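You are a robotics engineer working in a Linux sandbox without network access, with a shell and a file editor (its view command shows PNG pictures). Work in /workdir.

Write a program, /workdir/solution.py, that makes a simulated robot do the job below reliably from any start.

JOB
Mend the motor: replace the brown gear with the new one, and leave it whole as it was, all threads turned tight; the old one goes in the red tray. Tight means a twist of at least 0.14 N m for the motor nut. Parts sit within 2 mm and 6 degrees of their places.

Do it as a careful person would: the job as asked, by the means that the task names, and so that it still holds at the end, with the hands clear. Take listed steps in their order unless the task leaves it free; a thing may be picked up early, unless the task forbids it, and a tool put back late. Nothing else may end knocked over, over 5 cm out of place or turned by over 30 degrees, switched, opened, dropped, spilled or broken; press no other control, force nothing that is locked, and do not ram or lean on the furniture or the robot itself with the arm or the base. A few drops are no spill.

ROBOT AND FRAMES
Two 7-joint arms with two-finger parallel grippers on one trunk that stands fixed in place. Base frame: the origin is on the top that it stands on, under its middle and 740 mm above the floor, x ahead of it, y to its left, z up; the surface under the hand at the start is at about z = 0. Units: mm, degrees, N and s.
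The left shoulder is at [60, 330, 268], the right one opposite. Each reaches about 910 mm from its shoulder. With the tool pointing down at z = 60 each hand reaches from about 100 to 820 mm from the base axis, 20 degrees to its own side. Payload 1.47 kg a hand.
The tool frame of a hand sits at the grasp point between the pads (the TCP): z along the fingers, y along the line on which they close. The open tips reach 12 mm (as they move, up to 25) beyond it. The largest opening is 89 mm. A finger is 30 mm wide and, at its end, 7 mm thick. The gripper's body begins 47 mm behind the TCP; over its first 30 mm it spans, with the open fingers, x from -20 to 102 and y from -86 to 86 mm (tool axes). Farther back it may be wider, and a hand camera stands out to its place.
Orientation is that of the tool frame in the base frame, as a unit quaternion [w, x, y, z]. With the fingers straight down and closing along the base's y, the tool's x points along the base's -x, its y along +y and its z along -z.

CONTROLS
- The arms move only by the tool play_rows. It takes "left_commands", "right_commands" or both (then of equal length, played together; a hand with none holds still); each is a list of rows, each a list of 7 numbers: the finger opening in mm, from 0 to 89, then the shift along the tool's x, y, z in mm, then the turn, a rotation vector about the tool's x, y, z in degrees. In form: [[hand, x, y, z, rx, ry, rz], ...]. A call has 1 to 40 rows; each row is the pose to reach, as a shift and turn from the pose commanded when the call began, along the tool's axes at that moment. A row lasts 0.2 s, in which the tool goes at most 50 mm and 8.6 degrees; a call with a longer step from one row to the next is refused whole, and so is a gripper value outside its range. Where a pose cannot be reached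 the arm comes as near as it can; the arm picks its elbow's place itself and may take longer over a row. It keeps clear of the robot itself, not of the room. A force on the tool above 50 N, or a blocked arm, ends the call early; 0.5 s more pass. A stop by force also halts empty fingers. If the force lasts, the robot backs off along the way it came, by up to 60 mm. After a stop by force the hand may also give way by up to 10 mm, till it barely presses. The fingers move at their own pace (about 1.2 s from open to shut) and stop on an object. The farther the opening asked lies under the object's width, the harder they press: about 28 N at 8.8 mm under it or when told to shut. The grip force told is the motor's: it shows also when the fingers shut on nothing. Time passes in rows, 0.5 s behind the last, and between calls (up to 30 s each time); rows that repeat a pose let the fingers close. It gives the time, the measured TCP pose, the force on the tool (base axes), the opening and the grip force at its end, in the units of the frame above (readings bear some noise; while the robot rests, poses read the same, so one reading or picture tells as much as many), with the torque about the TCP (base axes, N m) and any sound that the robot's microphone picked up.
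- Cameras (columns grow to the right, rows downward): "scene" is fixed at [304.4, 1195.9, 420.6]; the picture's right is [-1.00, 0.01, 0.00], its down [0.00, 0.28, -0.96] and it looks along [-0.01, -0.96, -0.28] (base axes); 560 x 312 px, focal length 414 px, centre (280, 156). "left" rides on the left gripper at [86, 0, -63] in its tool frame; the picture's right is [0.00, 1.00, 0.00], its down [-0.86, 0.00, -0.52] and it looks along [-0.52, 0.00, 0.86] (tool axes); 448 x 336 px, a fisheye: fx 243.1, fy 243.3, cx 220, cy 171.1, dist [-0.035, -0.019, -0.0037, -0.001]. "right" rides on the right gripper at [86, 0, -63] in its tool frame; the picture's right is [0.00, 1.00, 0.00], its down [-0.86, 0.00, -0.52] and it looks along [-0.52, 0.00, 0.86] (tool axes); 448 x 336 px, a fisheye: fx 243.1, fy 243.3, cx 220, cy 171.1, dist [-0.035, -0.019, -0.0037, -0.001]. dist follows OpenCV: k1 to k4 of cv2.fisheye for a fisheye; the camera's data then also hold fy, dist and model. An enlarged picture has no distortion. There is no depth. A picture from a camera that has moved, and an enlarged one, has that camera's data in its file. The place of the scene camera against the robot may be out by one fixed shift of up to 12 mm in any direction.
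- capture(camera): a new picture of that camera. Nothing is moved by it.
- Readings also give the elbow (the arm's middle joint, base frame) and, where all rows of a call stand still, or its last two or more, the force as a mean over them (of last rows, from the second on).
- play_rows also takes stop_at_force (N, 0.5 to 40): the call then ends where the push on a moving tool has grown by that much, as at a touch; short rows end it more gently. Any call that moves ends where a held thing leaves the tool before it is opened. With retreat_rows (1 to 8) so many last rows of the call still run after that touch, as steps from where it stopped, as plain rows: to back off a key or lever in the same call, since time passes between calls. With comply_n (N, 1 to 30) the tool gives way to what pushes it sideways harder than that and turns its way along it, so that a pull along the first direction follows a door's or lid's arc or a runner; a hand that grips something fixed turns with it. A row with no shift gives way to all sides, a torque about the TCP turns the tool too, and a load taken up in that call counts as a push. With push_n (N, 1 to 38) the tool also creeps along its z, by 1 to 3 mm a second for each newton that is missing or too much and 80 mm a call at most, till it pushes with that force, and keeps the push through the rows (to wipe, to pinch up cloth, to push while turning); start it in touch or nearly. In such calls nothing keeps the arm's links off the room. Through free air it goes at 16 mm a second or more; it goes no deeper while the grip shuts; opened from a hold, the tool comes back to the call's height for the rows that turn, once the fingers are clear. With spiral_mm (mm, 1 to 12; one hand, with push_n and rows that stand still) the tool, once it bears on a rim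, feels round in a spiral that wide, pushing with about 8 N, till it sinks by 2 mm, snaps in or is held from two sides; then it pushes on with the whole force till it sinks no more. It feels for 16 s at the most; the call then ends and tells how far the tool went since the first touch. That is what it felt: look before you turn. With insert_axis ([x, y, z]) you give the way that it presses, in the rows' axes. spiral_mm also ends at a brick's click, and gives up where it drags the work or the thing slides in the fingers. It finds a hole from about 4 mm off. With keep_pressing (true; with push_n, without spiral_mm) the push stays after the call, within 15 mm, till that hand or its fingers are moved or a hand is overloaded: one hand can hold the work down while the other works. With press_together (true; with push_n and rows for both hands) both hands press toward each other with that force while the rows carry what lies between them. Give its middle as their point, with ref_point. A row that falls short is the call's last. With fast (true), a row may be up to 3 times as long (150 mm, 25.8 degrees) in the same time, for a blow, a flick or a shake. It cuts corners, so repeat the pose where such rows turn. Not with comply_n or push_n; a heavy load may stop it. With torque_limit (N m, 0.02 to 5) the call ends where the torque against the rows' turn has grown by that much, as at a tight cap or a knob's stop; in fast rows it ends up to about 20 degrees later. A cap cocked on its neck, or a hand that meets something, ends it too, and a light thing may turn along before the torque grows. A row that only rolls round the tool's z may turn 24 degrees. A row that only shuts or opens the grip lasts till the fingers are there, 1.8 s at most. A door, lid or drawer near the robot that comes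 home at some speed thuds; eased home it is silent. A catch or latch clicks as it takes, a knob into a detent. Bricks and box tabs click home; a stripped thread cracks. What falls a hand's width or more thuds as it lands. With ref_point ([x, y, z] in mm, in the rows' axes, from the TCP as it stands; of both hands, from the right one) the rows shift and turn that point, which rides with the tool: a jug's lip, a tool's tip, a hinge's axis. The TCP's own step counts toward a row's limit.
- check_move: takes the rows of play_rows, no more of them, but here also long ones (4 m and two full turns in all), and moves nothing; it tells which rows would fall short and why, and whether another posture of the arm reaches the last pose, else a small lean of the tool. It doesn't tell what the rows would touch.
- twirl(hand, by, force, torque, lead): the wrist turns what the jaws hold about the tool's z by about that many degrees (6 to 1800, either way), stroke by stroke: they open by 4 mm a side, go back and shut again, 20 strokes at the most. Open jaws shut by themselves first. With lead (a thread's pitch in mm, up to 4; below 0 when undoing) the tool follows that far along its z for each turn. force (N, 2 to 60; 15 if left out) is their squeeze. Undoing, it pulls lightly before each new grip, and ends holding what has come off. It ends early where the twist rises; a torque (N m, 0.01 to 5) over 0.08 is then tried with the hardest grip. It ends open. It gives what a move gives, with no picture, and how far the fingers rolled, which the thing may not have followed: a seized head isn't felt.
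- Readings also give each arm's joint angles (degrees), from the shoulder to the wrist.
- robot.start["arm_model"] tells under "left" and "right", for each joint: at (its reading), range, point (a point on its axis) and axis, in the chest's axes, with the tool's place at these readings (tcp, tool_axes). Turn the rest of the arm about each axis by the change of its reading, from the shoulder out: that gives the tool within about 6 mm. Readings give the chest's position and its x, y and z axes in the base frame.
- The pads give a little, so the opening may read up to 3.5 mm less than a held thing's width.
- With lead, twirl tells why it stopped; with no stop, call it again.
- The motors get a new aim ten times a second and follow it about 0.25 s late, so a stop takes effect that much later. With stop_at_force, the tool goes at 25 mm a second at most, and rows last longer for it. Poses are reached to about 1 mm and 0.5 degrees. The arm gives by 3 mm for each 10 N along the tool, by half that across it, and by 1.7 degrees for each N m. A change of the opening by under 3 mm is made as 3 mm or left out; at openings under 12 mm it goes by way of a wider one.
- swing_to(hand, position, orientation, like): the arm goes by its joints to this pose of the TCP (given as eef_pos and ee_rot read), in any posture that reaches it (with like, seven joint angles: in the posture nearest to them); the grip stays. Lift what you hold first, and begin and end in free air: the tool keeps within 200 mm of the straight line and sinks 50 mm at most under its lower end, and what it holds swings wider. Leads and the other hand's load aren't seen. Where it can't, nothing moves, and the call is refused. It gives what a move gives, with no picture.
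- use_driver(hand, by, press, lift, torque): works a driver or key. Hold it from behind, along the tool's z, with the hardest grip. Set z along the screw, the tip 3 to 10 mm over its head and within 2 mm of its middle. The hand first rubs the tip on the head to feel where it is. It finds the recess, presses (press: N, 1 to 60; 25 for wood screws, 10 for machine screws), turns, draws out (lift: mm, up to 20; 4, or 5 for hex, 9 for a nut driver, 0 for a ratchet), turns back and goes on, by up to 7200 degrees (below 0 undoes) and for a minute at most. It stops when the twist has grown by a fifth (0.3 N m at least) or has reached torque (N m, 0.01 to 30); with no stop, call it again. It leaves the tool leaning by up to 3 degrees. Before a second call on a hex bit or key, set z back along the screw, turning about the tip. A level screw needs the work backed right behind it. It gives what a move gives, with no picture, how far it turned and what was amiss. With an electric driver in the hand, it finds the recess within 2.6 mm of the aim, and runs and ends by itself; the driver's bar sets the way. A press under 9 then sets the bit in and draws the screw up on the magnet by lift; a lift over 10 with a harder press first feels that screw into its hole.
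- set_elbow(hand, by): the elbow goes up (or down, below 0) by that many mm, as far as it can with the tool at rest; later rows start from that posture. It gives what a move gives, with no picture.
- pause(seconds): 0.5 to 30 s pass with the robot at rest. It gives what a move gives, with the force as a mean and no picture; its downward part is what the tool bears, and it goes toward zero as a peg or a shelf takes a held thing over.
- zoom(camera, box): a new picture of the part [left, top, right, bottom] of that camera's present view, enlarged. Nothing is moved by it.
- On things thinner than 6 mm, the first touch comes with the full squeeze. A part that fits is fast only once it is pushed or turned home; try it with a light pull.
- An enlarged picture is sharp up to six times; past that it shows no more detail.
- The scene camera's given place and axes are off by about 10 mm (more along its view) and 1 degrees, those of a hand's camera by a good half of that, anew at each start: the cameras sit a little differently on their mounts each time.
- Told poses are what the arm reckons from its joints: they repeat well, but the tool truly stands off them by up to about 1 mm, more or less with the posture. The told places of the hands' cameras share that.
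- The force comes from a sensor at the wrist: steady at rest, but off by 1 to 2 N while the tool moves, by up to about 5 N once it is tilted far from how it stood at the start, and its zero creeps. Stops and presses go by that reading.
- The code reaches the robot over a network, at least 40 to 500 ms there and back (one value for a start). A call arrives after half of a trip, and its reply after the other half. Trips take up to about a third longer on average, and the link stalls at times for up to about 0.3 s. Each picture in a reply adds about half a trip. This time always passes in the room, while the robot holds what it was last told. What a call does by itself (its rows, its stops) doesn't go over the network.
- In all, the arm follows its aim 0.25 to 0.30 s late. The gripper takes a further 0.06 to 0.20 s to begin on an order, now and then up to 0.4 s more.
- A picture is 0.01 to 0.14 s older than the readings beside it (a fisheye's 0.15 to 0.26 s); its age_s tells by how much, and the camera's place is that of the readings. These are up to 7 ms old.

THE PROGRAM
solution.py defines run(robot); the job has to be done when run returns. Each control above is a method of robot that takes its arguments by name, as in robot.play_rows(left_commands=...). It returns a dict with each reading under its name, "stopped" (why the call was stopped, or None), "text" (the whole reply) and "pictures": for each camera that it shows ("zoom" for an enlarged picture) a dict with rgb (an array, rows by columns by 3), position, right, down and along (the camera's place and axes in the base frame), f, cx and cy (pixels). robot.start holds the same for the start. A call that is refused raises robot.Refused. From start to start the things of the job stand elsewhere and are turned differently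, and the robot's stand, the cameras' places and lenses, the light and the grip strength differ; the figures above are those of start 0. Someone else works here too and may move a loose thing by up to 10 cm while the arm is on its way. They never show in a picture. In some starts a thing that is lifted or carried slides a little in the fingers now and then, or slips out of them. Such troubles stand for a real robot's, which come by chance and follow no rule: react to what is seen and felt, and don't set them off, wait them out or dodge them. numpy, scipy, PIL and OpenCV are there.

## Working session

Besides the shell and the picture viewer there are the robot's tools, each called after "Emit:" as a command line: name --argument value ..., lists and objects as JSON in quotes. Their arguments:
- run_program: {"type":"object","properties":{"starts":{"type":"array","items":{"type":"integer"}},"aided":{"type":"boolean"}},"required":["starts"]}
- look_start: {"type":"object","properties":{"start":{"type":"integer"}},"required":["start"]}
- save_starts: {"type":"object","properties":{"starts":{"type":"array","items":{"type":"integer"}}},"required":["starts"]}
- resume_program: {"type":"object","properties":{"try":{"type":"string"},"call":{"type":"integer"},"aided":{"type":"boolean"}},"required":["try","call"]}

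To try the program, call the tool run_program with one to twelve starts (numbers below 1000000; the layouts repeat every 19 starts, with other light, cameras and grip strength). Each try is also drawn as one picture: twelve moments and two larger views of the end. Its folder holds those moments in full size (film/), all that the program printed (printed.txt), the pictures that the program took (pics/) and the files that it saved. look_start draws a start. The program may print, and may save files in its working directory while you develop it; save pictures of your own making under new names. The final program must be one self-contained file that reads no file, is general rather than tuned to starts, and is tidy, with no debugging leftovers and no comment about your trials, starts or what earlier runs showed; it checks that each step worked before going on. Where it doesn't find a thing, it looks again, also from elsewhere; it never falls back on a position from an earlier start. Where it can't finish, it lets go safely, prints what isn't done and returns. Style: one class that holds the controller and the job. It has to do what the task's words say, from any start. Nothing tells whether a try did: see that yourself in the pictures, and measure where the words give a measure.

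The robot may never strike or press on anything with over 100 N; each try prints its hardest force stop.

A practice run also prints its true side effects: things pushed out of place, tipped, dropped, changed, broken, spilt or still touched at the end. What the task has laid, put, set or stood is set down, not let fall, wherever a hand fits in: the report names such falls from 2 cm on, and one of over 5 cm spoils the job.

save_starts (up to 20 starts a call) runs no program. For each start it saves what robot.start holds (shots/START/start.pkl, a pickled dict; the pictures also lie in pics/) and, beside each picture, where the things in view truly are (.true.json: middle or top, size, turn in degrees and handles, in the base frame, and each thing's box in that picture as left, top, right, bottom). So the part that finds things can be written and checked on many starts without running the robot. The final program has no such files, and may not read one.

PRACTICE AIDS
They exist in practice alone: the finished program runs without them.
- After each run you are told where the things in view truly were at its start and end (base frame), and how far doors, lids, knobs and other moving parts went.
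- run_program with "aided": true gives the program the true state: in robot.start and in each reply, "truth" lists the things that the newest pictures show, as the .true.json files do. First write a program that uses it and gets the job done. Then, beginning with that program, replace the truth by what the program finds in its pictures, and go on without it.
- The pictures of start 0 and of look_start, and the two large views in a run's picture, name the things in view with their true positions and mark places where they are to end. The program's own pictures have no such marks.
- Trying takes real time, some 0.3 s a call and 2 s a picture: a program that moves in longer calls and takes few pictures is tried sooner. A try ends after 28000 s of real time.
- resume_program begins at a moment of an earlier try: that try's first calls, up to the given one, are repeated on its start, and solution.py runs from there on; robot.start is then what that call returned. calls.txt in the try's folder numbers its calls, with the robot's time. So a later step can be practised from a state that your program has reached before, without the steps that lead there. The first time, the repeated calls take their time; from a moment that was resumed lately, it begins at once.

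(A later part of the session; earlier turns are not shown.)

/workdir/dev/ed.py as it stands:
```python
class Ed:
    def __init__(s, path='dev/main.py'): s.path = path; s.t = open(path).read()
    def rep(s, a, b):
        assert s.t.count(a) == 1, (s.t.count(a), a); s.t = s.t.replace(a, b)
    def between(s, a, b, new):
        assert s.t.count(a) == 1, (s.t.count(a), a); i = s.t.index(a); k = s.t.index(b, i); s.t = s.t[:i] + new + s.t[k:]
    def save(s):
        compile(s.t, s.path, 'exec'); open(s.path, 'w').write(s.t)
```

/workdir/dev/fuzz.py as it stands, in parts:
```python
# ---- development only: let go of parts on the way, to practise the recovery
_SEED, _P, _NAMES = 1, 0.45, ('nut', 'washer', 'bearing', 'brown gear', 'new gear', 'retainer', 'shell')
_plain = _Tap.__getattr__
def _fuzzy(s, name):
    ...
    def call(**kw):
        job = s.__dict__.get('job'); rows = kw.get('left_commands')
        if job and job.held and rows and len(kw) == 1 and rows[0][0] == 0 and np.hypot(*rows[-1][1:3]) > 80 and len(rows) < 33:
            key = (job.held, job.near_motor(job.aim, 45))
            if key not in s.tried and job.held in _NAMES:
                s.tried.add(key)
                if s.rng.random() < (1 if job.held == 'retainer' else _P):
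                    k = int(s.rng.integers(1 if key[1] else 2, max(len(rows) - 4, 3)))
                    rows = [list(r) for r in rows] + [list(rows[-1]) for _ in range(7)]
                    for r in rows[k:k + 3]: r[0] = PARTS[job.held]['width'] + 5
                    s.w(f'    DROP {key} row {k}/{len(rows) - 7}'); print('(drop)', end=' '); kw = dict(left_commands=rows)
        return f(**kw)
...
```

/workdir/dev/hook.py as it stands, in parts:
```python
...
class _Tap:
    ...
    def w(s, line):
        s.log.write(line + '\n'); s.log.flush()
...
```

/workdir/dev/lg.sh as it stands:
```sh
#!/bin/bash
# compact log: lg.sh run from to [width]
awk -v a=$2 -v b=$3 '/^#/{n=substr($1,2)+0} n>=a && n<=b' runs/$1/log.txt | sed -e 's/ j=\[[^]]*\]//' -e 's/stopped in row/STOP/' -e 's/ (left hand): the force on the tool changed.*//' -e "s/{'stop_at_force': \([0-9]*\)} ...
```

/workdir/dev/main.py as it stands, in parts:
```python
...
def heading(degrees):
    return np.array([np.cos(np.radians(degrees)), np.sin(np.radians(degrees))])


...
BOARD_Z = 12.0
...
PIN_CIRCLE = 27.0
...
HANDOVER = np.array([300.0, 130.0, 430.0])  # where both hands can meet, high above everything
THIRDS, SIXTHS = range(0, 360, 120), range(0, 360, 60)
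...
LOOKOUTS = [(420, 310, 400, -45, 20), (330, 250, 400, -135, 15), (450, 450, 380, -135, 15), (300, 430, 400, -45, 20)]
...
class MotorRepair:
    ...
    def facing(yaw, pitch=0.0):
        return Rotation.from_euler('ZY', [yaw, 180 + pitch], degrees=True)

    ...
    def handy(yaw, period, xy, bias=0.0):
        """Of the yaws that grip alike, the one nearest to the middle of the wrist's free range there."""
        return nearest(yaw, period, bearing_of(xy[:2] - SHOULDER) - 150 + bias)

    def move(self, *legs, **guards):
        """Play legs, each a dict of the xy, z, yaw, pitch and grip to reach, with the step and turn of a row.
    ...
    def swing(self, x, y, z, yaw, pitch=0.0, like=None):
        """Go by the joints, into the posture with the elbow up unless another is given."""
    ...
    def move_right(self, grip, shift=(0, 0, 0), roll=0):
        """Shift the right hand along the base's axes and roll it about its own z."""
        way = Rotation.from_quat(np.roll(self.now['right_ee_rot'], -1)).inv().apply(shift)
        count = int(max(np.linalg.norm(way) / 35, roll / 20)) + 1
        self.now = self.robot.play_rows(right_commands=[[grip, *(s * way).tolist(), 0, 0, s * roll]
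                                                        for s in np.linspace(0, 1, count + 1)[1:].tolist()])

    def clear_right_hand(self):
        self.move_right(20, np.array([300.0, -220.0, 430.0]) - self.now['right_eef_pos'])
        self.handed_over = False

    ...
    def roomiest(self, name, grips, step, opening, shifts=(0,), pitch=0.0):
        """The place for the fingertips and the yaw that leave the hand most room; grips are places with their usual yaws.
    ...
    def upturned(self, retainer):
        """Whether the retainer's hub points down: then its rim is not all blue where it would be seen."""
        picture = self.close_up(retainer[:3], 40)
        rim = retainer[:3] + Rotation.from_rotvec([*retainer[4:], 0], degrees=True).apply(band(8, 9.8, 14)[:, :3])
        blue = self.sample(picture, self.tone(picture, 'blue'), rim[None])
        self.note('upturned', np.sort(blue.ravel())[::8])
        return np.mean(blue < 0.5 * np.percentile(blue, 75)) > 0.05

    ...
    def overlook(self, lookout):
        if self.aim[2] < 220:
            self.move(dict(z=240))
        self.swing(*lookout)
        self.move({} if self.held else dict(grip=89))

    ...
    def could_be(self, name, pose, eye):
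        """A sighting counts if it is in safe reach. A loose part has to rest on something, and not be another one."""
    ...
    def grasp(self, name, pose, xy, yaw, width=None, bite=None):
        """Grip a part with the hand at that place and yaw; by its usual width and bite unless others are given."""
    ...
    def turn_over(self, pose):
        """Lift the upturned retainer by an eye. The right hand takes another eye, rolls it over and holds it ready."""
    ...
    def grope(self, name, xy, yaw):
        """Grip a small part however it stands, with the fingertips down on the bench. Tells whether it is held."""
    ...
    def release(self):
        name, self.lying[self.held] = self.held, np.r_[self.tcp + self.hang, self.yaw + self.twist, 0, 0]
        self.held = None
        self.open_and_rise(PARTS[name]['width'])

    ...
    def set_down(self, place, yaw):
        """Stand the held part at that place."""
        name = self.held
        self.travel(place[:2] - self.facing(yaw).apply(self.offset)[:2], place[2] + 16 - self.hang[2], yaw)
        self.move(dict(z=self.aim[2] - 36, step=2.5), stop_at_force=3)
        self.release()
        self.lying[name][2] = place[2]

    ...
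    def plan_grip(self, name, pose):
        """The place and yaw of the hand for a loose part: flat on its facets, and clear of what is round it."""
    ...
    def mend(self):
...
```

View /workdir/runs/030_start1/film.png

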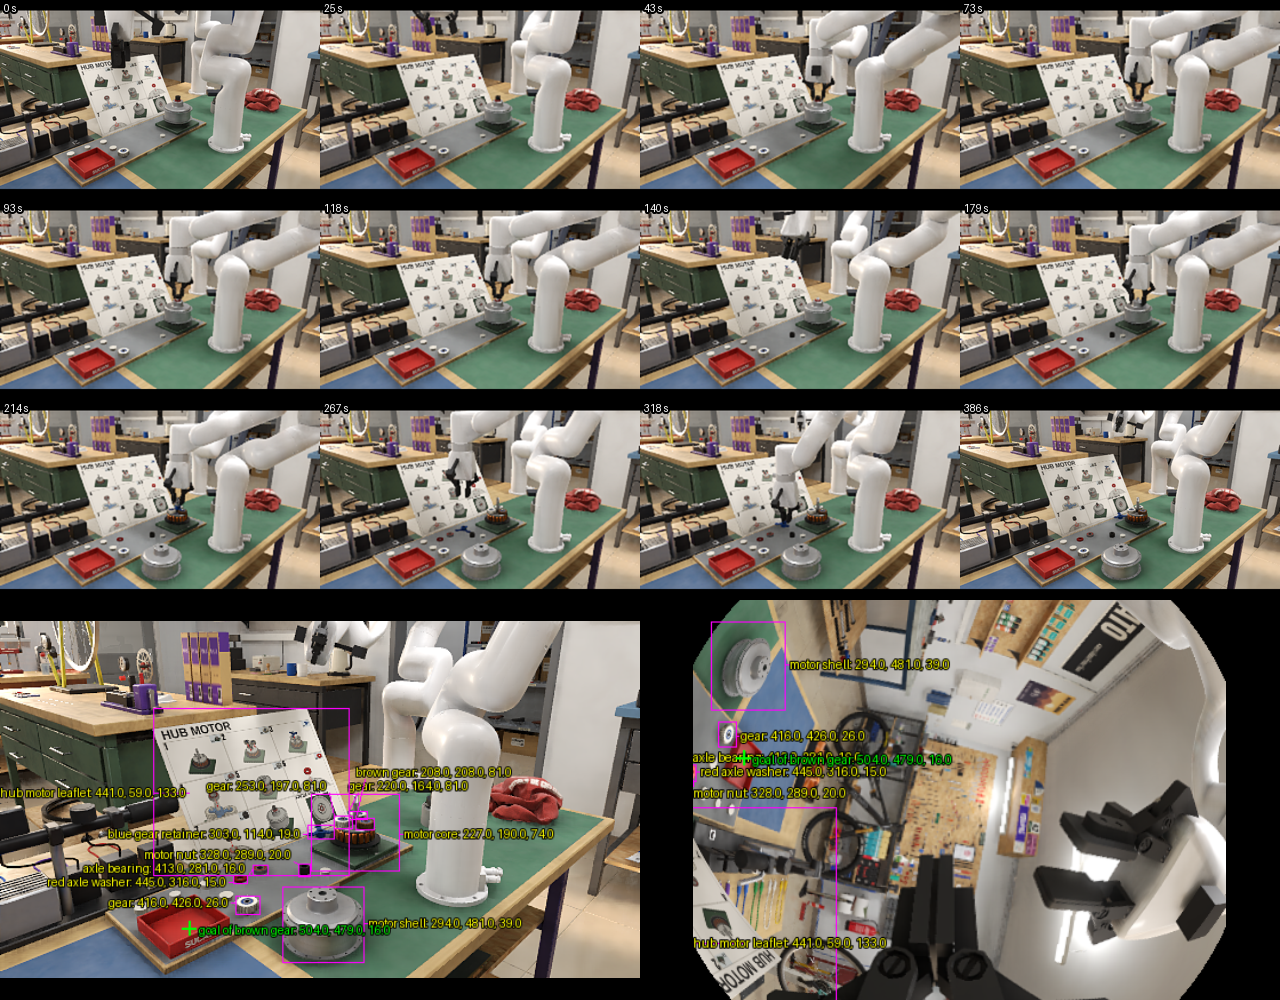

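```bash
cd /workdir && cat > /tmp/e4.py <<'E'
import sys; sys.path.insert(0, 'dev')
from ed import Ed
e = Ed()
e.between("    def turn_over(self, pose):", "    def grope(self, name, xy, yaw):", '''    def turn_over(self, pose):
        """Lift the upturned retainer by an eye. The right hand takes another eye, rolls it over and hands it back."""
        lean, arms = Rotation.from_rotvec([*pose[4:], 0], degrees=True), pose[3] + np.array(THIRDS)
        eyes = pose[:3] + lean.apply([[*(PIN_CIRCLE * heading(a)), 0] for a in arms])
        xy, yaw = self.roomiest('retainer', [(eye, self.handy(a + 180, 360, eye)) for eye, a in zip(eyes, arms)], 360, 28)
        self.grasp('retainer', pose, xy, yaw, width=16, bite=xy[2] - pose[2] - 3)
        to_eye = self.facing(yaw).inv().apply(eyes[np.linalg.norm(eyes - xy, axis=1).argmin() - 1] + [0, 0, 1.5] - self.tcp)
        eye, yaw = HANDOVER - [0, PIN_CIRCLE, 0], -150
        self.move(dict(z=240, step=30))
        self.swing(*(eye - self.facing(yaw).apply(to_eye)), yaw)
        try:
            self.now = self.robot.swing_to(hand='right', position=(eye - [0, 85, 0]).tolist(),
                                           orientation=[0.5 ** 0.5, -0.5 ** 0.5, 0, 0], like=[45, -25, 0, 142, 115, 50, -35])
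            self.move_right(20, eye - [0, 15, 0] - self.now['right_eef_pos'])
            self.move_right(0)
            if self.now['right_gripper_width'] > 1:
                self.release()
                self.move_right(0, roll=180)
                self.grasp('retainer', np.r_[HANDOVER - [0, 0, 1.5], -90, 0, 0],
                           HANDOVER[:2] - PIN_CIRCLE * heading(yaw), yaw, width=16, bite=-2)
        finally:
            self.move_right(20)
            self.clear_right_hand()
            self.lying['retainer'] = np.r_[HANDOVER[:2], BOARD_Z, 0, 0, 0]
        raise RuntimeError('the retainer had to be turned over')

''')
e.rep('''        if self.handed_over:
            self.move_right(20)
            self.clear_right_hand()

''', '\n')
e.rep("        self.handed_over = False    # whether the right hand holds the retainer\n", "")
e.rep("        self.handed_over = False\n", "")
e.rep('''        if self.handed_over:
            towers += [(HANDOVER - [0, 41, 0], 14, HANDOVER[2] + 9), (HANDOVER - [0, 150, 0], 90, HANDOVER[2] + 90)]
''', '')
e.rep("if pose is None or not (self.handed_over or self.could_be(name, pose, self.tcp)):", "if pose is None or not self.could_be(name, pose, self.tcp):")
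e.rep(" and not self.handed_over and self.upturned(pose)", " and self.upturned(pose)")
e.rep("        self.swing(*lookout)\n", "        try:\n            self.swing(*lookout)\n        except self.robot.Refused:\n            self.swing(*LOOKOUTS[0])\n")
e.rep("    def overlook(self, lookout):\n", '    def overlook(self, lookout):\n        """Go to a lookout, or to the usual one if it is out of reach."""\n')
e.save()
E
python3 /tmp/e4.py && grep -n handed_over dev/main.py; cat > dev/flip.py <<'E'


# ---- development only: lay the retainer down upside down, to practise turning it over
def run(robot):
    tap = _Tap(robot); job = MotorRepair(tap)
    plain = job.attempt
    def attempt(step, *names):
        ok = plain(step, *names)
        if ok and step.__name__ == 'take_off' and names == ('retainer',):
            pose = job.lying['retainer'].copy()
            job.grasp('retainer', pose, *job.plan_grip('retainer', pose))
            job.move(dict(z=240))
            yaw = job.handy(-90 - job.twist, 120, HANDOVER, 30)
            job.swing(*(HANDOVER - [0, 0, 1.5] - job.facing(yaw).apply(job.offset)), yaw)
            eye = HANDOVER - [0, PIN_CIRCLE, 0]
            job.now = tap.swing_to(hand='right', position=(eye - [0, 85, 0]).tolist(), orientation=[0.5 ** 0.5, -0.5 ** 0.5, 0, 0], like=[45, -25, 0, 142, 115, 50, -35])
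            job.move_right(9, eye - [0, 21, 0] - job.now['right_eef_pos']); job.move_right(0)
            job.release(); job.move_right(0, roll=180)
            job.grasp('retainer', np.r_[HANDOVER - [0, 0, 1.5], -90, 0, 0], HANDOVER[:2] - PIN_CIRCLE * heading(-150), -150, width=16, bite=-2)
            job.move_right(20); job.clear_right_hand()
            job.set_down(job.spots['retainer'] + [0, 0, 11], job.home + int(robot.start['left_eef_pos'][0] * 10) % 90 - 45)
            tap.w('    FLIPPED')
            ok = plain(step, *names)
        return ok
    job.attempt = attempt
    try:
        job.mend()
    except Exception as e:
        tap.w(traceback.format_exc()[-900:]); print('FAILED', repr(e), tap.n)
E
cat dev/main.py dev/hook.py dev/flip.py > solution.py
```

```text
(no output)
```

Emit:
run_program --starts '[1,4,0,5]' --aided true

```text
start 1: the program ran to its end; ended at 753 s after 324 calls; force stops 0; side effects: none; picture: runs/031_start1/film.png
truly, at the start (base frame, mm): gear middle [416.0, 426.0, 26.0], turned -135.0 degrees; motor shell middle [227.0, 190.0, 83.0], turned -135.0 degrees; red axle washer middle [227.0, 190.0, 124.0], turned -135.0 degrees; motor nut middle [227.0, 190.0, 134.0], turned -135.0 degrees; red tray top [504.0, 479.0, 16.0], turned -135.0 degrees; hub motor leaflet middle [441.0, 59.0, 133.0], turned -134.0 degrees; red tray middle [504.0, 479.0, 24.0], turned -135.0 degrees; motor core middle [227.0, 190.0, 74.0], turned -135.0 degrees; motor parts board middle [373.0, 291.0, 10.0], turned -135.0 degrees
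truly, at the end (base frame, mm): gear middle [207.0, 209.0, 81.0], turned -132.0 degrees; gear middle [253.0, 197.0, 81.0], turned -135.0 degrees; blue gear retainer middle [233.0, 191.0, 94.0], turned 105.0 degrees; axle bearing middle [227.0, 189.0, 105.0], turned -135.0 degrees; motor shell middle [227.0, 189.0, 83.0], turned -134.0 degrees; red axle washer middle [227.0, 189.0, 124.0], turned -135.0 degrees; motor nut middle [227.0, 190.0, 134.0], turned 28.0 degrees; brown gear middle [503.0, 478.0, 22.0], turned -135.0 degrees; red tray top [504.0, 478.0, 16.0], turned -135.0 degrees; motor core middle [227.0, 190.0, 74.0], turned -135.0 degrees; hub motor leaflet middle [441.0, 59.0, 133.0], turned -134.0 degrees; motor parts board middle [373.0, 291.0, 10.0], turned -135.0 degrees
Setback: the retainer had to be turned over
The motor is mended.

start 4: the program ran to its end; ended at 301 s after 117 calls; force stops 0; side effects: none; picture: runs/031_start4/film.png
truly, at the start (base frame, mm): gear middle [451.0, 532.0, 26.0], turned -135.0 degrees; motor shell middle [262.0, 296.0, 83.0], turned -135.0 degrees; red axle washer middle [262.0, 296.0, 124.0], turned -135.0 degrees; motor nut middle [262.0, 296.0, 134.0], turned -135.0 degrees; red tray top [539.0, 585.0, 16.0], turned -135.0 degrees; hub motor leaflet middle [412.0, 98.0, 133.0], turned -135.0 degrees; motor parts board middle [409.0, 398.0, 10.0], turned -135.0 degrees; red tray middle [539.0, 585.0, 24.0], turned -135.0 degrees; motor core middle [262.0, 296.0, 74.0], turned -135.0 degrees
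truly, at the end (base frame, mm): gear middle [451.0, 532.0, 26.0], turned -135.0 degrees; gear middle [255.0, 270.0, 81.0], turned -135.0 degrees; gear middle [288.0, 304.0, 81.0], turned -134.0 degrees; blue gear retainer middle [387.0, 378.0, 19.0], turned -132.0 degrees; axle bearing middle [448.0, 386.0, 16.0], turned -134.0 degrees; motor shell middle [277.0, 522.0, 39.0], turned -134.0 degrees; red axle washer middle [482.0, 420.0, 15.0], turned -135.0 degrees; motor nut middle [404.0, 403.0, 20.0], turned 17.0 degrees; brown gear middle [244.0, 315.0, 81.0], turned -135.0 degrees; red tray top [539.0, 585.0, 16.0], turned -135.0 degrees; motor parts board middle [409.0, 398.0, 10.0], turned -135.0 degrees; motor core middle [262.0, 296.0, 74.0], turned -135.0 degrees; hub motor leaflet middle [412.0, 98.0, 133.0], turned -135.0 degrees; red tray middle [539.0, 585.0, 24.0], turned -135.0 degrees; red plug middle [700.0, 338.0, 6.0], turned 45.0 degrees; red plug middle [730.0, 368.0, 6.0], turned 45.0 degrees
FAILED RuntimeError('the retainer could not be gripped') 117

start 0: the program ran to its end; ended at 760 s after 338 calls; force stops 0; side effects: none; picture: runs/031_start0/film.png
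truly, at the start (base frame, mm): gear middle [416.0, 496.0, 26.0], turned -135.0 degrees; motor shell middle [227.0, 261.0, 83.0], turned -135.0 degrees; red axle washer middle [227.0, 261.0, 124.0], turned -135.0 degrees; motor nut middle [227.0, 261.0, 134.0], turned -135.0 degrees; red tray top [504.0, 549.0, 16.0], turned -135.0 degrees; hub motor leaflet middle [363.0, 42.0, 133.0], turned -134.0 degrees; red tray middle [504.0, 549.0, 24.0], turned -135.0 degrees; motor parts board middle [373.0, 362.0, 10.0], turned -135.0 degrees; motor core middle [227.0, 261.0, 74.0], turned -135.0 degrees
truly, at the end (base frame, mm): gear middle [208.0, 280.0, 81.0], turned -134.0 degrees; gear middle [253.0, 268.0, 81.0], turned -135.0 degrees; blue gear retainer middle [222.0, 265.0, 94.0], turned -135.0 degrees; axle bearing middle [227.0, 260.0, 105.0], turned -139.0 degrees; motor shell middle [227.0, 260.0, 83.0], turned -135.0 degrees; red axle washer middle [227.0, 260.0, 124.0], turned -135.0 degrees; motor nut middle [227.0, 261.0, 134.0], turned 46.0 degrees; brown gear middle [505.0, 549.0, 22.0], turned -135.0 degrees; red tray top [504.0, 549.0, 16.0], turned -135.0 degrees; motor core middle [227.0, 261.0, 74.0], turned -135.0 degrees; hub motor leaflet middle [363.0, 42.0, 133.0], turned -134.0 degrees; motor parts board middle [373.0, 362.0, 10.0], turned -135.0 degrees
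Setback: the retainer had to be turned over
Setback: the retainer could not be gripped
The motor is mended.

start 5: the program ran to its end; ended at 300 s after 118 calls; force stops 0; side effects: none; picture: runs/031_start5/film.png
truly, at the start (base frame, mm): gear middle [486.0, 426.0, 26.0], turned -135.0 degrees; motor shell middle [298.0, 190.0, 83.0], turned -135.0 degrees; red axle washer middle [298.0, 190.0, 124.0], turned -135.0 degrees; motor nut middle [298.0, 190.0, 134.0], turned -135.0 degrees; red tray top [575.0, 479.0, 16.0], turned -135.0 degrees; hub motor leaflet middle [501.0, 34.0, 133.0], turned -135.0 degrees; motor core middle [298.0, 190.0, 74.0], turned -135.0 degrees; red tray middle [575.0, 479.0, 24.0], turned -135.0 degrees
truly, at the end (base frame, mm): gear middle [486.0, 426.0, 26.0], turned -135.0 degrees; gear middle [291.0, 164.0, 81.0], turned -135.0 degrees; gear middle [324.0, 198.0, 81.0], turned -134.0 degrees; blue gear retainer middle [466.0, 248.0, 19.0], turned -129.0 degrees; axle bearing middle [484.0, 280.0, 16.0], turned -135.0 degrees; motor shell middle [329.0, 436.0, 39.0], turned -134.0 degrees; red axle washer middle [517.0, 314.0, 15.0], turned -134.0 degrees; motor nut middle [440.0, 297.0, 20.0], turned 16.0 degrees; brown gear middle [279.0, 209.0, 81.0], turned -135.0 degrees; red tray top [575.0, 479.0, 16.0], turned -135.0 degrees; motor parts board middle [444.0, 291.0, 10.0], turned -135.0 degrees; motor core middle [298.0, 190.0, 74.0], turned -135.0 degrees; hub motor leaflet middle [501.0, 34.0, 133.0], turned -135.0 degrees; red tray middle [575.0, 479.0, 24.0], turned -135.0 degrees; red plug middle [735.0, 232.0, 6.0], turned 45.0 degrees; red lead middle [818.0, 180.0, 3.0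]
FAILED RuntimeError('the retainer could not be gripped') 118
```

```bash
cd /workdir && dev/lg.sh 031_start4 112 117 250 | head -9; echo; dev/lg.sh 031_start5 113 118 250 | head -9; echo;  dev/lg.sh 031_start0 114 175 250
```

```text
#112 t=287.0 play p=[399.9, 335.2, 176.8] y=-111.5 F=[-0.2, 0.0, -0.3] Mz=0.02 w=29.6 
#113 zoom blue gear retainer [394.0, 340.0, 19.0] y-134.0 t0
 fit retainer loose=0 share=0.85 [ 399.37 334.85 12. -104.55 0. 0. ] [-1.06 -0.17 0. 0.51 0. 0. ]
 fit retainer loose=1 share=0.85 [ 399.45 335.07 12.54 -104.57 0.46 -0.19] [-0.98 0.05 0.54 0.5 0.46 -0.19]
#114 t=289.6 play p=[399.5, 335.1, 176.9] y=-111.0 F=[-0.3, -0.1, -0.3] Mz=0.02 w=32.5 
#115 t=296.0 play sf5 p=[399.5, 334.5, 44.6] y=-111.1 F=[-0.3, 0.2, -0.2] Mz=0.02 w=32.8 
#116 t=297.8 play p=[399.5, 334.7, 44.7] y=-111.0 F=[-0.3, 0.3, -0.2] Mz=0.02 w=0.0 
#117 t=300.3 play p=[399.9, 334.7, 90.6] y=-111.0 F=[-0.4, 0.4, -0.5] Mz=0.02 w=28.9 
Traceback (most recent call last):

#113 t=286.4 play p=[435.8, 228.5, 176.9] y=-111.5 F=[0.1, 0.0, 0.2] Mz=0.01 w=29.6 
#114 zoom blue gear retainer [430.0, 233.0, 19.0] y-135.0 t0
 fit retainer loose=0 share=0.77 [ 436.14 228.19 12. -104.49 0. 0. ] [ 0.45 -0.33 0. 0.22 0. 0. ]
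 fit retainer loose=1 share=0.77 [ 436.16 228.32 12.21 -104.54 0.7 -0.1 ] [ 0.48 -0.2 0.21 0.17 0.7 -0.1 ]
#115 t=288.9 play p=[435.7, 228.5, 176.8] y=-111.5 F=[0.1, -0.1, 0.0] Mz=0.01 w=32.9 
#116 t=295.4 play sf5 p=[436.0, 228.1, 44.7] y=-111.5 F=[0.0, -0.3, 0.1] Mz=0.01 w=32.9 
#117 t=297.2 play p=[435.9, 228.2, 44.9] y=-111.2 F=[0.0, -0.2, 0.1] Mz=0.01 w=0.0 
#118 t=299.7 play p=[436.2, 228.0, 90.1] y=-111.2 F=[0.1, -0.1, 0.1] Mz=0.0 w=28.9 
Traceback (most recent call last):

#114 t=265.8 play p=[363.7, 299.1, 176.9] y=-111.2 F=[0.1, -0.1, 0.0] Mz=0.01 w=32.9 
#115 t=272.0 play sf5 p=[364.0, 299.3, 45.1] y=-111.1 F=[-0.1, 0.0, 0.0] Mz=0.01 w=32.9 
#116 t=273.6 play p=[363.7, 299.1, 44.9] y=-111.1 F=[0.0, -0.1, -0.1] Mz=0.01 w=20.3 
#117 t=275.4 play p=[362.9, 299.4, 240.0] y=-111.2 F=[0.1, -0.1, -0.3] Mz=0.01 w=20.3 
#118 t=277.7 swin {'position': [299.8555577990625, 130.10657845348484, 461.4]} p=[299.7, 130.3, 461.3] y=143.7 F=[-0.3, 0.5, -0.1] Mz=0.01 w=20.3 
#119 t=281.1 swin {'position': [300.0, 18.0, 430.0]} p=[300.4, 130.0, 461.6] y=143.7 F=[-0.1, 0.3, -0.1] Mz=0.01 w=20.3 R[299.7, 17.8, 429.9]19.9[0.5, 0.3, 0.6] 
#120 t=282.3 play p=[300.4, 130.0, 461.6] y=143.7 F=[0.0, 0.8, -0.2] Mz=0.01 w=20.3 R[300.5, 82.5, 430.1]8.0[1.0, -0.7, 0.3] 
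#121 t=283.7 play p=[300.4, 130.0, 461.5] y=143.7 F=[0.2, 0.5, -0.3] Mz=0.02 w=20.3 R[299.8, 82.5, 430.0]3.1[0.3, -0.2, 0.9] 
#122 t=285.7 play p=[299.8, 130.0, 506.2] y=143.8 F=[0.0, 0.0, 0.0] Mz=0.01 w=29.7 
#123 t=288.6 play p=[299.8, 130.0, 506.0] y=143.8 F=[0.0, 0.0, 0.2] Mz=0.01 w=29.7 R[300.7, 82.4, 430.0]2.8[0.8, 0.0, 0.6] 
#124 t=290.6 play p=[323.6, 143.1, 506.6] y=-149.8 F=[0.1, -0.2, -0.1] Mz=0.01 w=29.7 
#125 t=293.6 play sf5 p=[323.8, 143.5, 451.3] y=-149.9 F=[0.1, -0.1, 0.1] Mz=0.02 w=29.7 
#126 t=295.2 play p=[323.9, 143.3, 451.5] y=-149.8 F=[0.7, -1.3, -0.1] Mz=0.04 w=15.0 
#127 t=296.6 play p=[323.8, 143.5, 451.5] y=-149.8 F=[0.0, -0.1, 0.0] Mz=0.01 w=15.0 R[300.4, 82.8, 430.3]19.9[0.3, -0.1, 0.2] 
#128 t=299.3 play p=[323.7, 143.5, 451.5] y=-149.9 F=[0.1, -0.1, 0.2] Mz=0.01 w=15.0 R[299.5, -220.6, 428.5]19.9[0.8, 0.1, 0.4] 
#129 t=303.3 play p=[376.0, 324.7, 61.8] y=-116.8 F=[0.5, -0.2, -0.1] Mz=0.02 w=15.0 
#130 t=305.9 play sf3 p=[376.2, 323.9, 44.7] y=-116.8 F=[0.1, -0.1, 0.0] Mz=0.01 w=14.7 STOP 10
#131 t=308.1 play p=[376.4, 324.0, 89.5] y=-116.8 F=[0.0, -0.1, -0.1] Mz=0.0 w=29.0 
 FLIPPED
#132 t=309.7 play p=[375.7, 323.9, 240.3] y=-116.9 F=[0.0, 0.4, -0.2] Mz=0.0 w=29.0 
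#133 t=311.3 swin {'position': [329.82253517451886, 368.3464148486139, 330.0]} p=[329.7, 368.3, 329.8] y=-133.8 F=[0.2, 0.0, 0.1] Mz=0.02 w=29.0 
#134 t=313.1 play p=[329.9, 368.1, 329.9] y=-133.8 F=[0.2, -0.3, 0.1] Mz=0.03 w=88.5 
#135 zoom blue gear retainer [355.0, 301.0, 19.0] y87.0 t180
#136 t=316.5 play p=[363.8, 299.2, 177.1] y=-63.2 F=[0.1, -0.1, 0.1] Mz=0.01 w=30.8 
#137 zoom 
 fit retainer loose=0 share=0.66 [362.06 300.69 23. -62.68 0. 0. ] [-1.83 1.21 0. -5.93 0. 0. ]
 fit retainer loose=1 share=0.70 [361.88 301.06 23.98 -62.7 0.02 0.16] [-2.01 1.58 0.98 -5.95 0.02 0.16]
#138 zoom 
 upturned [-0. 0.02 0.02 0.02 0.04 0.13 0.29 0.35 0.35 0.36 0.36 0.36]
#139 t=319.5 play p=[376.4, 323.4, 176.3] y=-122.8 F=[0.1, -0.3, -0.2] Mz=0.01 w=27.6 
#140 t=325.7 play sf5 p=[376.2, 323.0, 45.1] y=-122.8 F=[0.0, 0.1, 0.1] Mz=0.02 w=27.6 
#141 t=327.3 play p=[377.2, 322.9, 45.0] y=-122.8 F=[0.1, -0.1, 0.2] Mz=0.01 w=15.0 
#142 t=329.5 play p=[376.4, 323.8, 239.9] y=-122.8 F=[0.1, 0.0, -0.3] Mz=0.01 w=15.0 
#143 t=331.6 swin {'position': [323.64708745606555, 142.78061410752517, 450.5]} p=[323.8, 142.9, 450.9] y=-149.7 F=[0.2, 0.1, -0.5] Mz=0.01 w=15.0 
#144 t=336.4 swin {'position': [300.0, 18.0, 430.0]} p=[323.6, 142.9, 450.4] y=-150.2 F=[0.3, -0.1, -0.4] Mz=0.01 w=15.0 R[300.4, 18.4, 430.2]19.9[0.8, 0.3, 0.6] 
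#145 t=337.6 play p=[323.7, 142.9, 450.4] y=-150.2 F=[0.3, 0.1, -0.6] Mz=0.01 w=15.0 R[299.9, 88.1, 429.9]19.9[0.6, 0.3, 1.0] 
#146 t=339.2 play p=[323.7, 142.8, 450.4] y=-150.1 F=[0.4, -0.2, -0.4] Mz=0.04 w=15.0 R[299.5, 88.3, 429.4]2.8[0.4, 0.3, 0.9] 
#147 t=341.4 play p=[323.4, 143.0, 495.6] y=-150.1 F=[0.2, 0.0, -0.1] Mz=0.0 w=29.0 
#148 t=344.2 play p=[323.4, 143.0, 495.2] y=-150.1 F=[0.0, -0.2, -0.2] Mz=0.0 w=29.0 R[300.0, 87.9, 429.3]2.8[0.9, 0.0, 0.7] 
#149 t=345.6 play p=[323.4, 143.0, 495.1] y=-150.1 F=[0.1, 0.0, -0.3] Mz=0.0 w=29.0 
#150 t=348.1 play sf5 p=[323.5, 143.7, 451.3] y=-150.1 F=[0.1, 0.2, 0.0] Mz=0.01 w=29.0 
#151 t=349.8 play p=[323.3, 143.9, 451.6] y=-150.1 F=[-0.8, 1.2, 0.1] Mz=0.02 w=16.1 
#152 t=351.1 play p=[323.4, 143.7, 451.5] y=-150.1 F=[0.0, 0.1, 0.1] Mz=0.01 w=16.1 R[300.3, 87.4, 429.4]19.9[0.5, -0.2, 0.3] 
#153 t=353.9 play p=[323.4, 143.6, 451.5] y=-150.1 F=[0.0, 0.2, 0.2] Mz=0.01 w=16.1 R[298.3, -219.5, 430.6]19.9[0.7, 0.4, 0.4] 
 SETBACK the retainer had to be turned over
#154 t=358.5 play p=[373.3, 325.0, 51.0] y=-111.2 F=[0.1, -0.1, -0.2] Mz=0.01 w=16.1 
#155 t=360.8 play sf3 p=[373.8, 325.0, 37.4] y=-111.2 F=[0.0, 0.0, 0.3] Mz=0.01 w=16.1 STOP 8
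#156 t=363.0 play p=[373.0, 325.1, 82.3] y=-111.1 F=[0.0, 0.0, -0.5] Mz=0.0 w=28.7 
#157 t=365.6 play p=[363.9, 299.4, 176.9] y=-102.8 F=[0.2, 0.0, -0.1] Mz=0.01 w=28.7 
#158 zoom blue gear retainer [367.0, 305.0, 19.0] y161.0 t0
 fit retainer loose=0 share=0.81 [364.6 298.78 12. -48.64 0. 0. ] [ 0.63 -0.93 0. 2.61 0. 0. ]
 fit retainer loose=1 share=0.82 [364.6 298.89 12.26 -48.77 0.14 0.48] [ 0.64 -0.82 0.26 2.48 0.14 0.48]
#159 t=368.8 play p=[208.0, 241.5, 181.5] y=-133.8 F=[0.3, 0.1, -0.1] Mz=0.01 w=28.7 
#160 zoom 
 fit gear set loose=0 share=0.76 [ 226.49 261.08 75. -104.76 0. 0. ] [-0.34 0.44 0. 0.06 0. 0. ]
#161 zoom 
 brownness -0.0
 brownness 0.01
 brownness 0.17
#162 t=370.9 play p=[207.8, 240.9, 240.3] y=-133.8 F=[0.2, 0.0, -0.4] Mz=0.0 w=28.7 
#163 t=372.9 swin {'position': [329.82253517451886, 368.3464148486139, 330.0]} p=[330.2, 368.9, 330.5] y=-133.7 F=[0.5, 0.2, 0.1] Mz=0.03 w=28.7 
#164 t=374.9 play p=[330.1, 368.6, 330.3] y=-133.8 F=[0.5, -0.3, 0.0] Mz=0.04 w=88.9 
#165 zoom 
#166 t=378.8 play p=[207.2, 280.6, 181.6] y=135.2 F=[0.1, 0.2, -0.2] Mz=0.02 w=88.9 
#167 zoom 
 fit gear set loose=0 share=0.77 [226.98 260.98 75. 135.35 0. 0. ] [ 0.49 -0.1 0. 0.11 0. 0. ]
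#168 t=381.3 play p=[207.2, 279.4, 181.8] y=135.3 F=[0.4, -0.2, -0.2] Mz=0.01 w=50.0 
#169 t=385.5 play sf5 p=[207.7, 279.3, 101.3] y=135.3 F=[0.3, -0.1, 0.0] Mz=0.02 w=50.0 
#170 t=387.1 play p=[207.7, 279.5, 101.5] y=135.3 F=[0.2, 0.2, 0.3] Mz=0.01 w=38.1 
#171 t=390.1 play sf14 p=[207.5, 279.9, 156.6] y=135.3 F=[0.2, 0.0, -0.5] Mz=0.0 w=38.1 
#172 t=394.2 play p=[452.2, 597.3, 219.9] y=135.3 F=[0.3, -0.1, -0.2] Mz=0.01 w=38.1 
#173 capture brown gear [453.0, 596.0, 199.0] y-135.0 t0
 tray [503.8 550.6 45. ]
#174 t=397.4 play p=[504.2, 549.9, 57.9] y=135.3 F=[0.0, 0.0, -0.4] Mz=0.01 w=38.1 
#175 t=400.0 play sf3 p=[503.7, 550.2, 42.3] y=135.3 F=[0.0, -0.2, 0.6] Mz=0.02 w=38.1 STOP 9
```

```bash
cd /workdir && sed -i "s/(1 if job.held == 'retainer' else _P)/_P/; s/_SEED, _P, _NAMES = 1,/_SEED, _P, _NAMES = 2,/" dev/fuzz.py && cat dev/main.py dev/hook.py dev/fuzz.py > solution.py
```

```text
(no output)
```

Emit:
run_program --starts '[0,1,3,4,5,8,9,10]' --aided true

```text
start 0: the program ran to its end; ended at 764 s after 397 calls; force stops 0; side effects: none; picture: runs/032_start0/film.png
truly, at the start (base frame, mm): gear middle [416.0, 496.0, 26.0], turned -135.0 degrees; motor shell middle [227.0, 261.0, 83.0], turned -135.0 degrees; red axle washer middle [227.0, 261.0, 124.0], turned -135.0 degrees; motor nut middle [227.0, 261.0, 134.0], turned -135.0 degrees; red tray top [504.0, 549.0, 16.0], turned -135.0 degrees; hub motor leaflet middle [363.0, 42.0, 133.0], turned -134.0 degrees; red tray middle [504.0, 549.0, 24.0], turned -135.0 degrees; motor parts board middle [373.0, 362.0, 10.0], turned -135.0 degrees; motor core middle [227.0, 261.0, 74.0], turned -135.0 degrees
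truly, at the end (base frame, mm): gear middle [208.0, 279.0, 81.0], turned -135.0 degrees; gear middle [220.0, 234.0, 81.0], turned -135.0 degrees; gear middle [253.0, 268.0, 81.0], turned -134.0 degrees; blue gear retainer middle [222.0, 265.0, 94.0], turned -135.0 degrees; axle bearing middle [227.0, 260.0, 105.0], turned -109.0 degrees; motor shell middle [90.0, 496.0, 44.0], turned -5.0 degrees; red axle washer middle [446.0, 384.0, 15.0], turned -154.0 degrees; motor nut middle [368.0, 366.0, 20.0], turned 16.0 degrees; brown gear middle [504.0, 549.0, 22.0], turned 171.0 degrees; red tray top [504.0, 549.0, 16.0], turned -135.0 degrees; motor core middle [227.0, 260.0, 74.0], turned -135.0 degrees; motor parts board middle [373.0, 362.0, 10.0], turned -135.0 degrees; hub motor leaflet middle [363.0, 42.0, 133.0], turned -134.0 degrees; red tray middle [504.0, 549.0, 24.0], turned -135.0 degrees
(drop) Setback: the nut slipped out of the fingers
(drop) Setback: the washer slipped out of the fingers
(drop) Setback: the washer slipped out of the fingers
(drop) Setback: the bearing slipped out of the fingers
(drop) Setback: the brown gear slipped out of the fingers
Setback: the brown gear had to be laid flat
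(drop) Setback: the bearing slipped out of the fingers
(drop) Setback: the shell slipped out of the fingers
Setback: the shell was not found
FAILED KeyError('gave up') 397

start 1: the program ran to its end; ended at 993 s after 453 calls; force stops 0; side effects: none; picture: runs/032_start1/film.png
truly, at the start (base frame, mm): gear middle [416.0, 426.0, 26.0], turned -135.0 degrees; motor shell middle [227.0, 190.0, 83.0], turned -135.0 degrees; red axle washer middle [227.0, 190.0, 124.0], turned -135.0 degrees; motor nut middle [227.0, 190.0, 134.0], turned -135.0 degrees; red tray top [504.0, 479.0, 16.0], turned -135.0 degrees; hub motor leaflet middle [441.0, 59.0, 133.0], turned -134.0 degrees; red tray middle [504.0, 479.0, 24.0], turned -135.0 degrees; motor core middle [227.0, 190.0, 74.0], turned -135.0 degrees; motor parts board middle [373.0, 291.0, 10.0], turned -135.0 degrees
truly, at the end (base frame, mm): gear middle [208.0, 210.0, 81.0], turned -135.0 degrees; gear middle [253.0, 197.0, 81.0], turned -135.0 degrees; blue gear retainer middle [233.0, 192.0, 94.0], turned 105.0 degrees; axle bearing middle [227.0, 190.0, 105.0], turned -136.0 degrees; motor shell middle [227.0, 190.0, 83.0], turned -135.0 degrees; red axle washer middle [227.0, 190.0, 124.0], turned 103.0 degrees; motor nut middle [227.0, 190.0, 134.0], turned 28.0 degrees; brown gear middle [504.0, 478.0, 22.0], turned -135.0 degrees; red tray top [504.0, 479.0, 16.0], turned -135.0 degrees; motor core middle [227.0, 190.0, 74.0], turned -135.0 degrees; hub motor leaflet middle [441.0, 59.0, 133.0], turned -134.0 degrees; motor parts board middle [373.0, 291.0, 10.0], turned -135.0 degrees
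(drop) Setback: the washer slipped out of the fingers
(drop) Setback: the washer slipped out of the fingers
(drop) Setback: the new gear slipped out of the fingers
Setback: the new gear could not be gripped
(drop) Setback: the retainer slipped out of the fingers
Setback: the retainer has shifted in the fingers
(drop) Setback: the shell slipped out of the fingers
Setback: the washer slipped out of the fingers
Setback: the washer had to be laid flat
Setback: the washer had to be laid flat
The motor is mended.

start 3: the program ran to its end; ended at 627 s after 299 calls; force stops 0; side effects: none; picture: runs/032_start3/film.png
truly, at the start (base frame, mm): gear middle [416.0, 426.0, 26.0], turned -135.0 degrees; motor shell middle [227.0, 190.0, 83.0], turned -135.0 degrees; red axle washer middle [227.0, 190.0, 124.0], turned -135.0 degrees; motor nut middle [227.0, 190.0, 134.0], turned -135.0 degrees; red tray top [504.0, 479.0, 16.0], turned -135.0 degrees; hub motor leaflet middle [446.0, 43.0, 133.0], turned -134.0 degrees; red tray middle [504.0, 479.0, 24.0], turned -135.0 degrees; motor parts board middle [373.0, 291.0, 10.0], turned -135.0 degrees; motor core middle [227.0, 190.0, 74.0], turned -135.0 degrees
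truly, at the end (base frame, mm): gear middle [209.0, 209.0, 81.0], turned -135.0 degrees; gear middle [253.0, 197.0, 81.0], turned -134.0 degrees; blue gear retainer middle [223.0, 194.0, 94.0], turned -135.0 degrees; axle bearing middle [228.0, 189.0, 105.0], turned -137.0 degrees; motor shell middle [228.0, 189.0, 83.0], turned -134.0 degrees; red axle washer middle [228.0, 189.0, 124.0], turned -135.0 degrees; motor nut middle [228.0, 190.0, 134.0], turned 28.0 degrees; brown gear middle [505.0, 477.0, 22.0], turned -136.0 degrees; red tray top [504.0, 478.0, 16.0], turned -135.0 degrees; motor core middle [228.0, 190.0, 74.0], turned -135.0 degrees; hub motor leaflet middle [446.0, 43.0, 133.0], turned -134.0 degrees; motor parts board middle [374.0, 291.0, 10.0], turned -135.0 degrees
(drop) Setback: the retainer slipped out of the fingers
(drop) Setback: the nut slipped out of the fingers
The motor is mended.

start 4: the program ran to its end; ended at 391 s after 192 calls; force stops 0; side effects: hm shell on the floor; picture: runs/032_start4/film.png
truly, at the start (base frame, mm): gear middle [451.0, 532.0, 26.0], turned -135.0 degrees; motor shell middle [262.0, 296.0, 83.0], turned -135.0 degrees; red axle washer middle [262.0, 296.0, 124.0], turned -135.0 degrees; motor nut middle [262.0, 296.0, 134.0], turned -135.0 degrees; red tray top [539.0, 585.0, 16.0], turned -135.0 degrees; hub motor leaflet middle [412.0, 98.0, 133.0], turned -135.0 degrees; motor parts board middle [409.0, 398.0, 10.0], turned -135.0 degrees; red tray middle [539.0, 585.0, 24.0], turned -135.0 degrees; motor core middle [262.0, 296.0, 74.0], turned -135.0 degrees
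truly, at the end (base frame, mm): gear middle [451.0, 532.0, 26.0], turned -135.0 degrees; gear middle [255.0, 270.0, 81.0], turned -135.0 degrees; gear middle [288.0, 303.0, 81.0], turned -135.0 degrees; blue gear retainer middle [258.0, 301.0, 94.0], turned -135.0 degrees; axle bearing middle [262.0, 296.0, 105.0], turned -135.0 degrees; motor shell middle [-54.0, 450.0, -696.0], turned -112.0 degrees; red axle washer middle [483.0, 421.0, 15.0], turned -134.0 degrees; motor nut middle [404.0, 402.0, 20.0], turned 16.0 degrees; brown gear middle [244.0, 314.0, 81.0], turned -135.0 degrees; red tray top [539.0, 585.0, 16.0], turned -135.0 degrees; motor core middle [262.0, 296.0, 74.0], turned -135.0 degrees; motor parts board middle [409.0, 397.0, 10.0], turned -135.0 degrees
(drop) Setback: the shell slipped out of the fingers
Setback: the shell was not found
FAILED KeyError('gave up') 192

start 5: the program ran to its end; ended at 936 s after 400 calls; force stops 0; side effects: none; picture: runs/032_start5/film.png
truly, at the start (base frame, mm): gear middle [486.0, 426.0, 26.0], turned -135.0 degrees; motor shell middle [298.0, 190.0, 83.0], turned -135.0 degrees; red axle washer middle [298.0, 190.0, 124.0], turned -135.0 degrees; motor nut middle [298.0, 190.0, 134.0], turned -135.0 degrees; red tray top [575.0, 479.0, 16.0], turned -135.0 degrees; hub motor leaflet middle [501.0, 34.0, 133.0], turned -135.0 degrees; motor core middle [298.0, 190.0, 74.0], turned -135.0 degrees; red tray middle [575.0, 479.0, 24.0], turned -135.0 degrees
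truly, at the end (base frame, mm): gear middle [279.0, 209.0, 81.0], turned -134.0 degrees; gear middle [324.0, 197.0, 81.0], turned -136.0 degrees; blue gear retainer middle [293.0, 195.0, 94.0], turned -135.0 degrees; axle bearing middle [298.0, 190.0, 105.0], turned 163.0 degrees; motor shell middle [298.0, 190.0, 83.0], turned -134.0 degrees; red axle washer middle [298.0, 191.0, 124.0], turned -89.0 degrees; motor nut middle [298.0, 190.0, 134.0], turned 37.0 degrees; brown gear middle [575.0, 479.0, 22.0], turned -135.0 degrees; red tray top [575.0, 479.0, 16.0], turned -135.0 degrees; motor core middle [298.0, 190.0, 74.0], turned -135.0 degrees; hub motor leaflet middle [501.0, 34.0, 133.0], turned -135.0 degrees; motor parts board middle [444.0, 292.0, 10.0], turned -135.0 degrees
(drop) Setback: the nut slipped out of the fingers
(drop) Setback: the washer slipped out of the fingers
(drop) Setback: the shell slipped out of the fingers
(drop) Setback: the bearing slipped out of the fingers
(drop) Setback: the retainer slipped out of the fingers
Setback: the retainer has shifted in the fingers
Setback: the retainer could not be gripped
(drop) Setback: the washer slipped out of the fingers
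(drop) Setback: the nut slipped out of the fingers
The motor is mended.

start 8: the program ran to its end; ended at 738 s after 377 calls; force stops 0; side effects: hm shell is still touched; picture: runs/032_start8/film.png
truly, at the start (base frame, mm): gear middle [416.0, 426.0, 26.0], turned -135.0 degrees; motor shell middle [227.0, 190.0, 83.0], turned -135.0 degrees; red axle washer middle [227.0, 190.0, 124.0], turned -135.0 degrees; motor nut middle [227.0, 190.0, 134.0], turned -135.0 degrees; red tray top [504.0, 479.0, 16.0], turned -135.0 degrees; hub motor leaflet middle [435.0, 38.0, 133.0], turned -137.0 degrees; red tray middle [504.0, 479.0, 24.0], turned -135.0 degrees; motor core middle [227.0, 190.0, 74.0], turned -135.0 degrees; motor parts board middle [373.0, 291.0, 10.0], turned -135.0 degrees
truly, at the end (base frame, mm): gear middle [208.0, 209.0, 81.0], turned -119.0 degrees; gear middle [220.0, 164.0, 81.0], turned -135.0 degrees; gear middle [253.0, 197.0, 81.0], turned -134.0 degrees; blue gear retainer middle [223.0, 194.0, 94.0], turned -135.0 degrees; axle bearing middle [228.0, 189.0, 105.0], turned -138.0 degrees; motor shell middle [184.0, 348.0, 189.0], turned 166.0 degrees; red axle washer middle [447.0, 314.0, 15.0], turned 127.0 degrees; motor nut middle [369.0, 297.0, 20.0], turned 17.0 degrees; brown gear middle [505.0, 480.0, 22.0], turned -174.0 degrees; red tray top [504.0, 479.0, 16.0], turned -135.0 degrees; motor core middle [227.0, 190.0, 74.0], turned -135.0 degrees; motor parts board middle [374.0, 291.0, 10.0], turned -135.0 degrees; red tray middle [504.0, 479.0, 24.0], turned -135.0 degrees; hub motor leaflet middle [435.0, 38.0, 133.0], turned -137.0 degrees
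(drop) Setback: the washer slipped out of the fingers
Setback: the shell slipped out of the fingers
Setback: the shell could not be gripped
Setback: the shell could not be gripped
Setback: the shell could not be gripped
Setback: the shell could not be gripped
(drop) Setback: the bearing slipped out of the fingers
(drop) Setback: the brown gear slipped out of the fingers
(drop) Setback: the retainer slipped out of the fingers
(drop) Setback: the bearing slipped out of the fingers
(drop) Setback: the shell slipped out of the fingers
Setback: the arm was stopped on its way
Setback: it found no way there; nothing moved
Setback: it found no way there; nothing moved
Setback: it found no way there; nothing moved
Setback: it found no way there; nothing moved
Setback: it found no way there; nothing moved
FAILED KeyError('gave up') 372

start 9: the program ran to its end; ended at 698 s after 342 calls; force stops 0; side effects: none; picture: runs/032_start9/film.png
truly, at the start (base frame, mm): gear middle [416.0, 426.0, 26.0], turned -135.0 degrees; motor shell middle [227.0, 190.0, 83.0], turned -135.0 degrees; red axle washer middle [227.0, 190.0, 124.0], turned -135.0 degrees; motor nut middle [227.0, 190.0, 134.0], turned -135.0 degrees; red tray top [504.0, 479.0, 16.0], turned -135.0 degrees; hub motor leaflet middle [436.0, 53.0, 133.0], turned -135.0 degrees; motor core middle [227.0, 190.0, 74.0], turned -135.0 degrees; motor parts board middle [373.0, 291.0, 10.0], turned -135.0 degrees; red tray middle [504.0, 479.0, 24.0], turned -135.0 degrees
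truly, at the end (base frame, mm): gear middle [208.0, 209.0, 81.0], turned -134.0 degrees; gear middle [254.0, 197.0, 81.0], turned -135.0 degrees; blue gear retainer middle [223.0, 195.0, 94.0], turned -134.0 degrees; axle bearing middle [228.0, 189.0, 105.0], turned -137.0 degrees; motor shell middle [228.0, 189.0, 83.0], turned -134.0 degrees; red axle washer middle [227.0, 190.0, 124.0], turned -136.0 degrees; motor nut middle [228.0, 190.0, 134.0], turned 91.0 degrees; brown gear middle [505.0, 479.0, 22.0], turned -135.0 degrees; red tray top [505.0, 479.0, 16.0], turned -135.0 degrees; motor core middle [228.0, 190.0, 74.0], turned -135.0 degrees; hub motor leaflet middle [436.0, 53.0, 133.0], turned -135.0 degrees; motor parts board middle [374.0, 291.0, 10.0], turned -135.0 degrees
(drop) Setback: the washer slipped out of the fingers
(drop) Setback: the new gear slipped out of the fingers
(drop) Setback: the washer slipped out of the fingers
(drop) Setback: the nut slipped out of the fingers
Setback: the nut could not be gripped
The motor is mended.

start 10: the program ran to its end; ended at 792 s after 418 calls; force stops 0; side effects: none; picture: runs/032_start10/film.png
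truly, at the start (base frame, mm): gear middle [416.0, 426.0, 26.0], turned -135.0 degrees; motor shell middle [227.0, 190.0, 83.0], turned -135.0 degrees; red axle washer middle [227.0, 190.0, 124.0], turned -135.0 degrees; motor nut middle [227.0, 190.0, 134.0], turned -135.0 degrees; red tray top [504.0, 479.0, 16.0], turned -135.0 degrees; hub motor leaflet middle [466.0, 73.0, 133.0], turned -135.0 degrees; motor core middle [227.0, 190.0, 74.0], turned -135.0 degrees; red tray middle [504.0, 479.0, 24.0], turned -135.0 degrees; motor parts board middle [373.0, 291.0, 10.0], turned -135.0 degrees
truly, at the end (base frame, mm): gear middle [208.0, 209.0, 81.0], turned -135.0 degrees; gear middle [253.0, 196.0, 81.0], turned -136.0 degrees; blue gear retainer middle [223.0, 194.0, 94.0], turned -135.0 degrees; axle bearing middle [228.0, 189.0, 105.0], turned -107.0 degrees; motor shell middle [228.0, 190.0, 83.0], turned 165.0 degrees; red axle washer middle [227.0, 190.0, 124.0], turned -135.0 degrees; motor nut middle [227.0, 190.0, 134.0], turned 30.0 degrees; brown gear middle [504.0, 478.0, 22.0], turned -133.0 degrees; red tray top [504.0, 479.0, 16.0], turned -135.0 degrees; motor core middle [227.0, 190.0, 74.0], turned -135.0 degrees; hub motor leaflet middle [466.0, 73.0, 133.0], turned -135.0 degrees; motor parts board middle [373.0, 291.0, 10.0], turned -135.0 degrees
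(drop) Setback: the shell slipped out of the fingers
Setback: the bearing slipped out of the fingers
(drop) Setback: the bearing slipped out of the fingers
(drop) Setback: the brown gear slipped out of the fingers
(drop) Setback: the brown gear slipped out of the fingers
(drop) Setback: the shell slipped out of the fingers
Setback: the shell could not be gripped
Setback: the shell has shifted in the fingers
(drop) Setback: the nut slipped out of the fingers
Setback: the nut slipped out of the fingers
The motor is mended.
```

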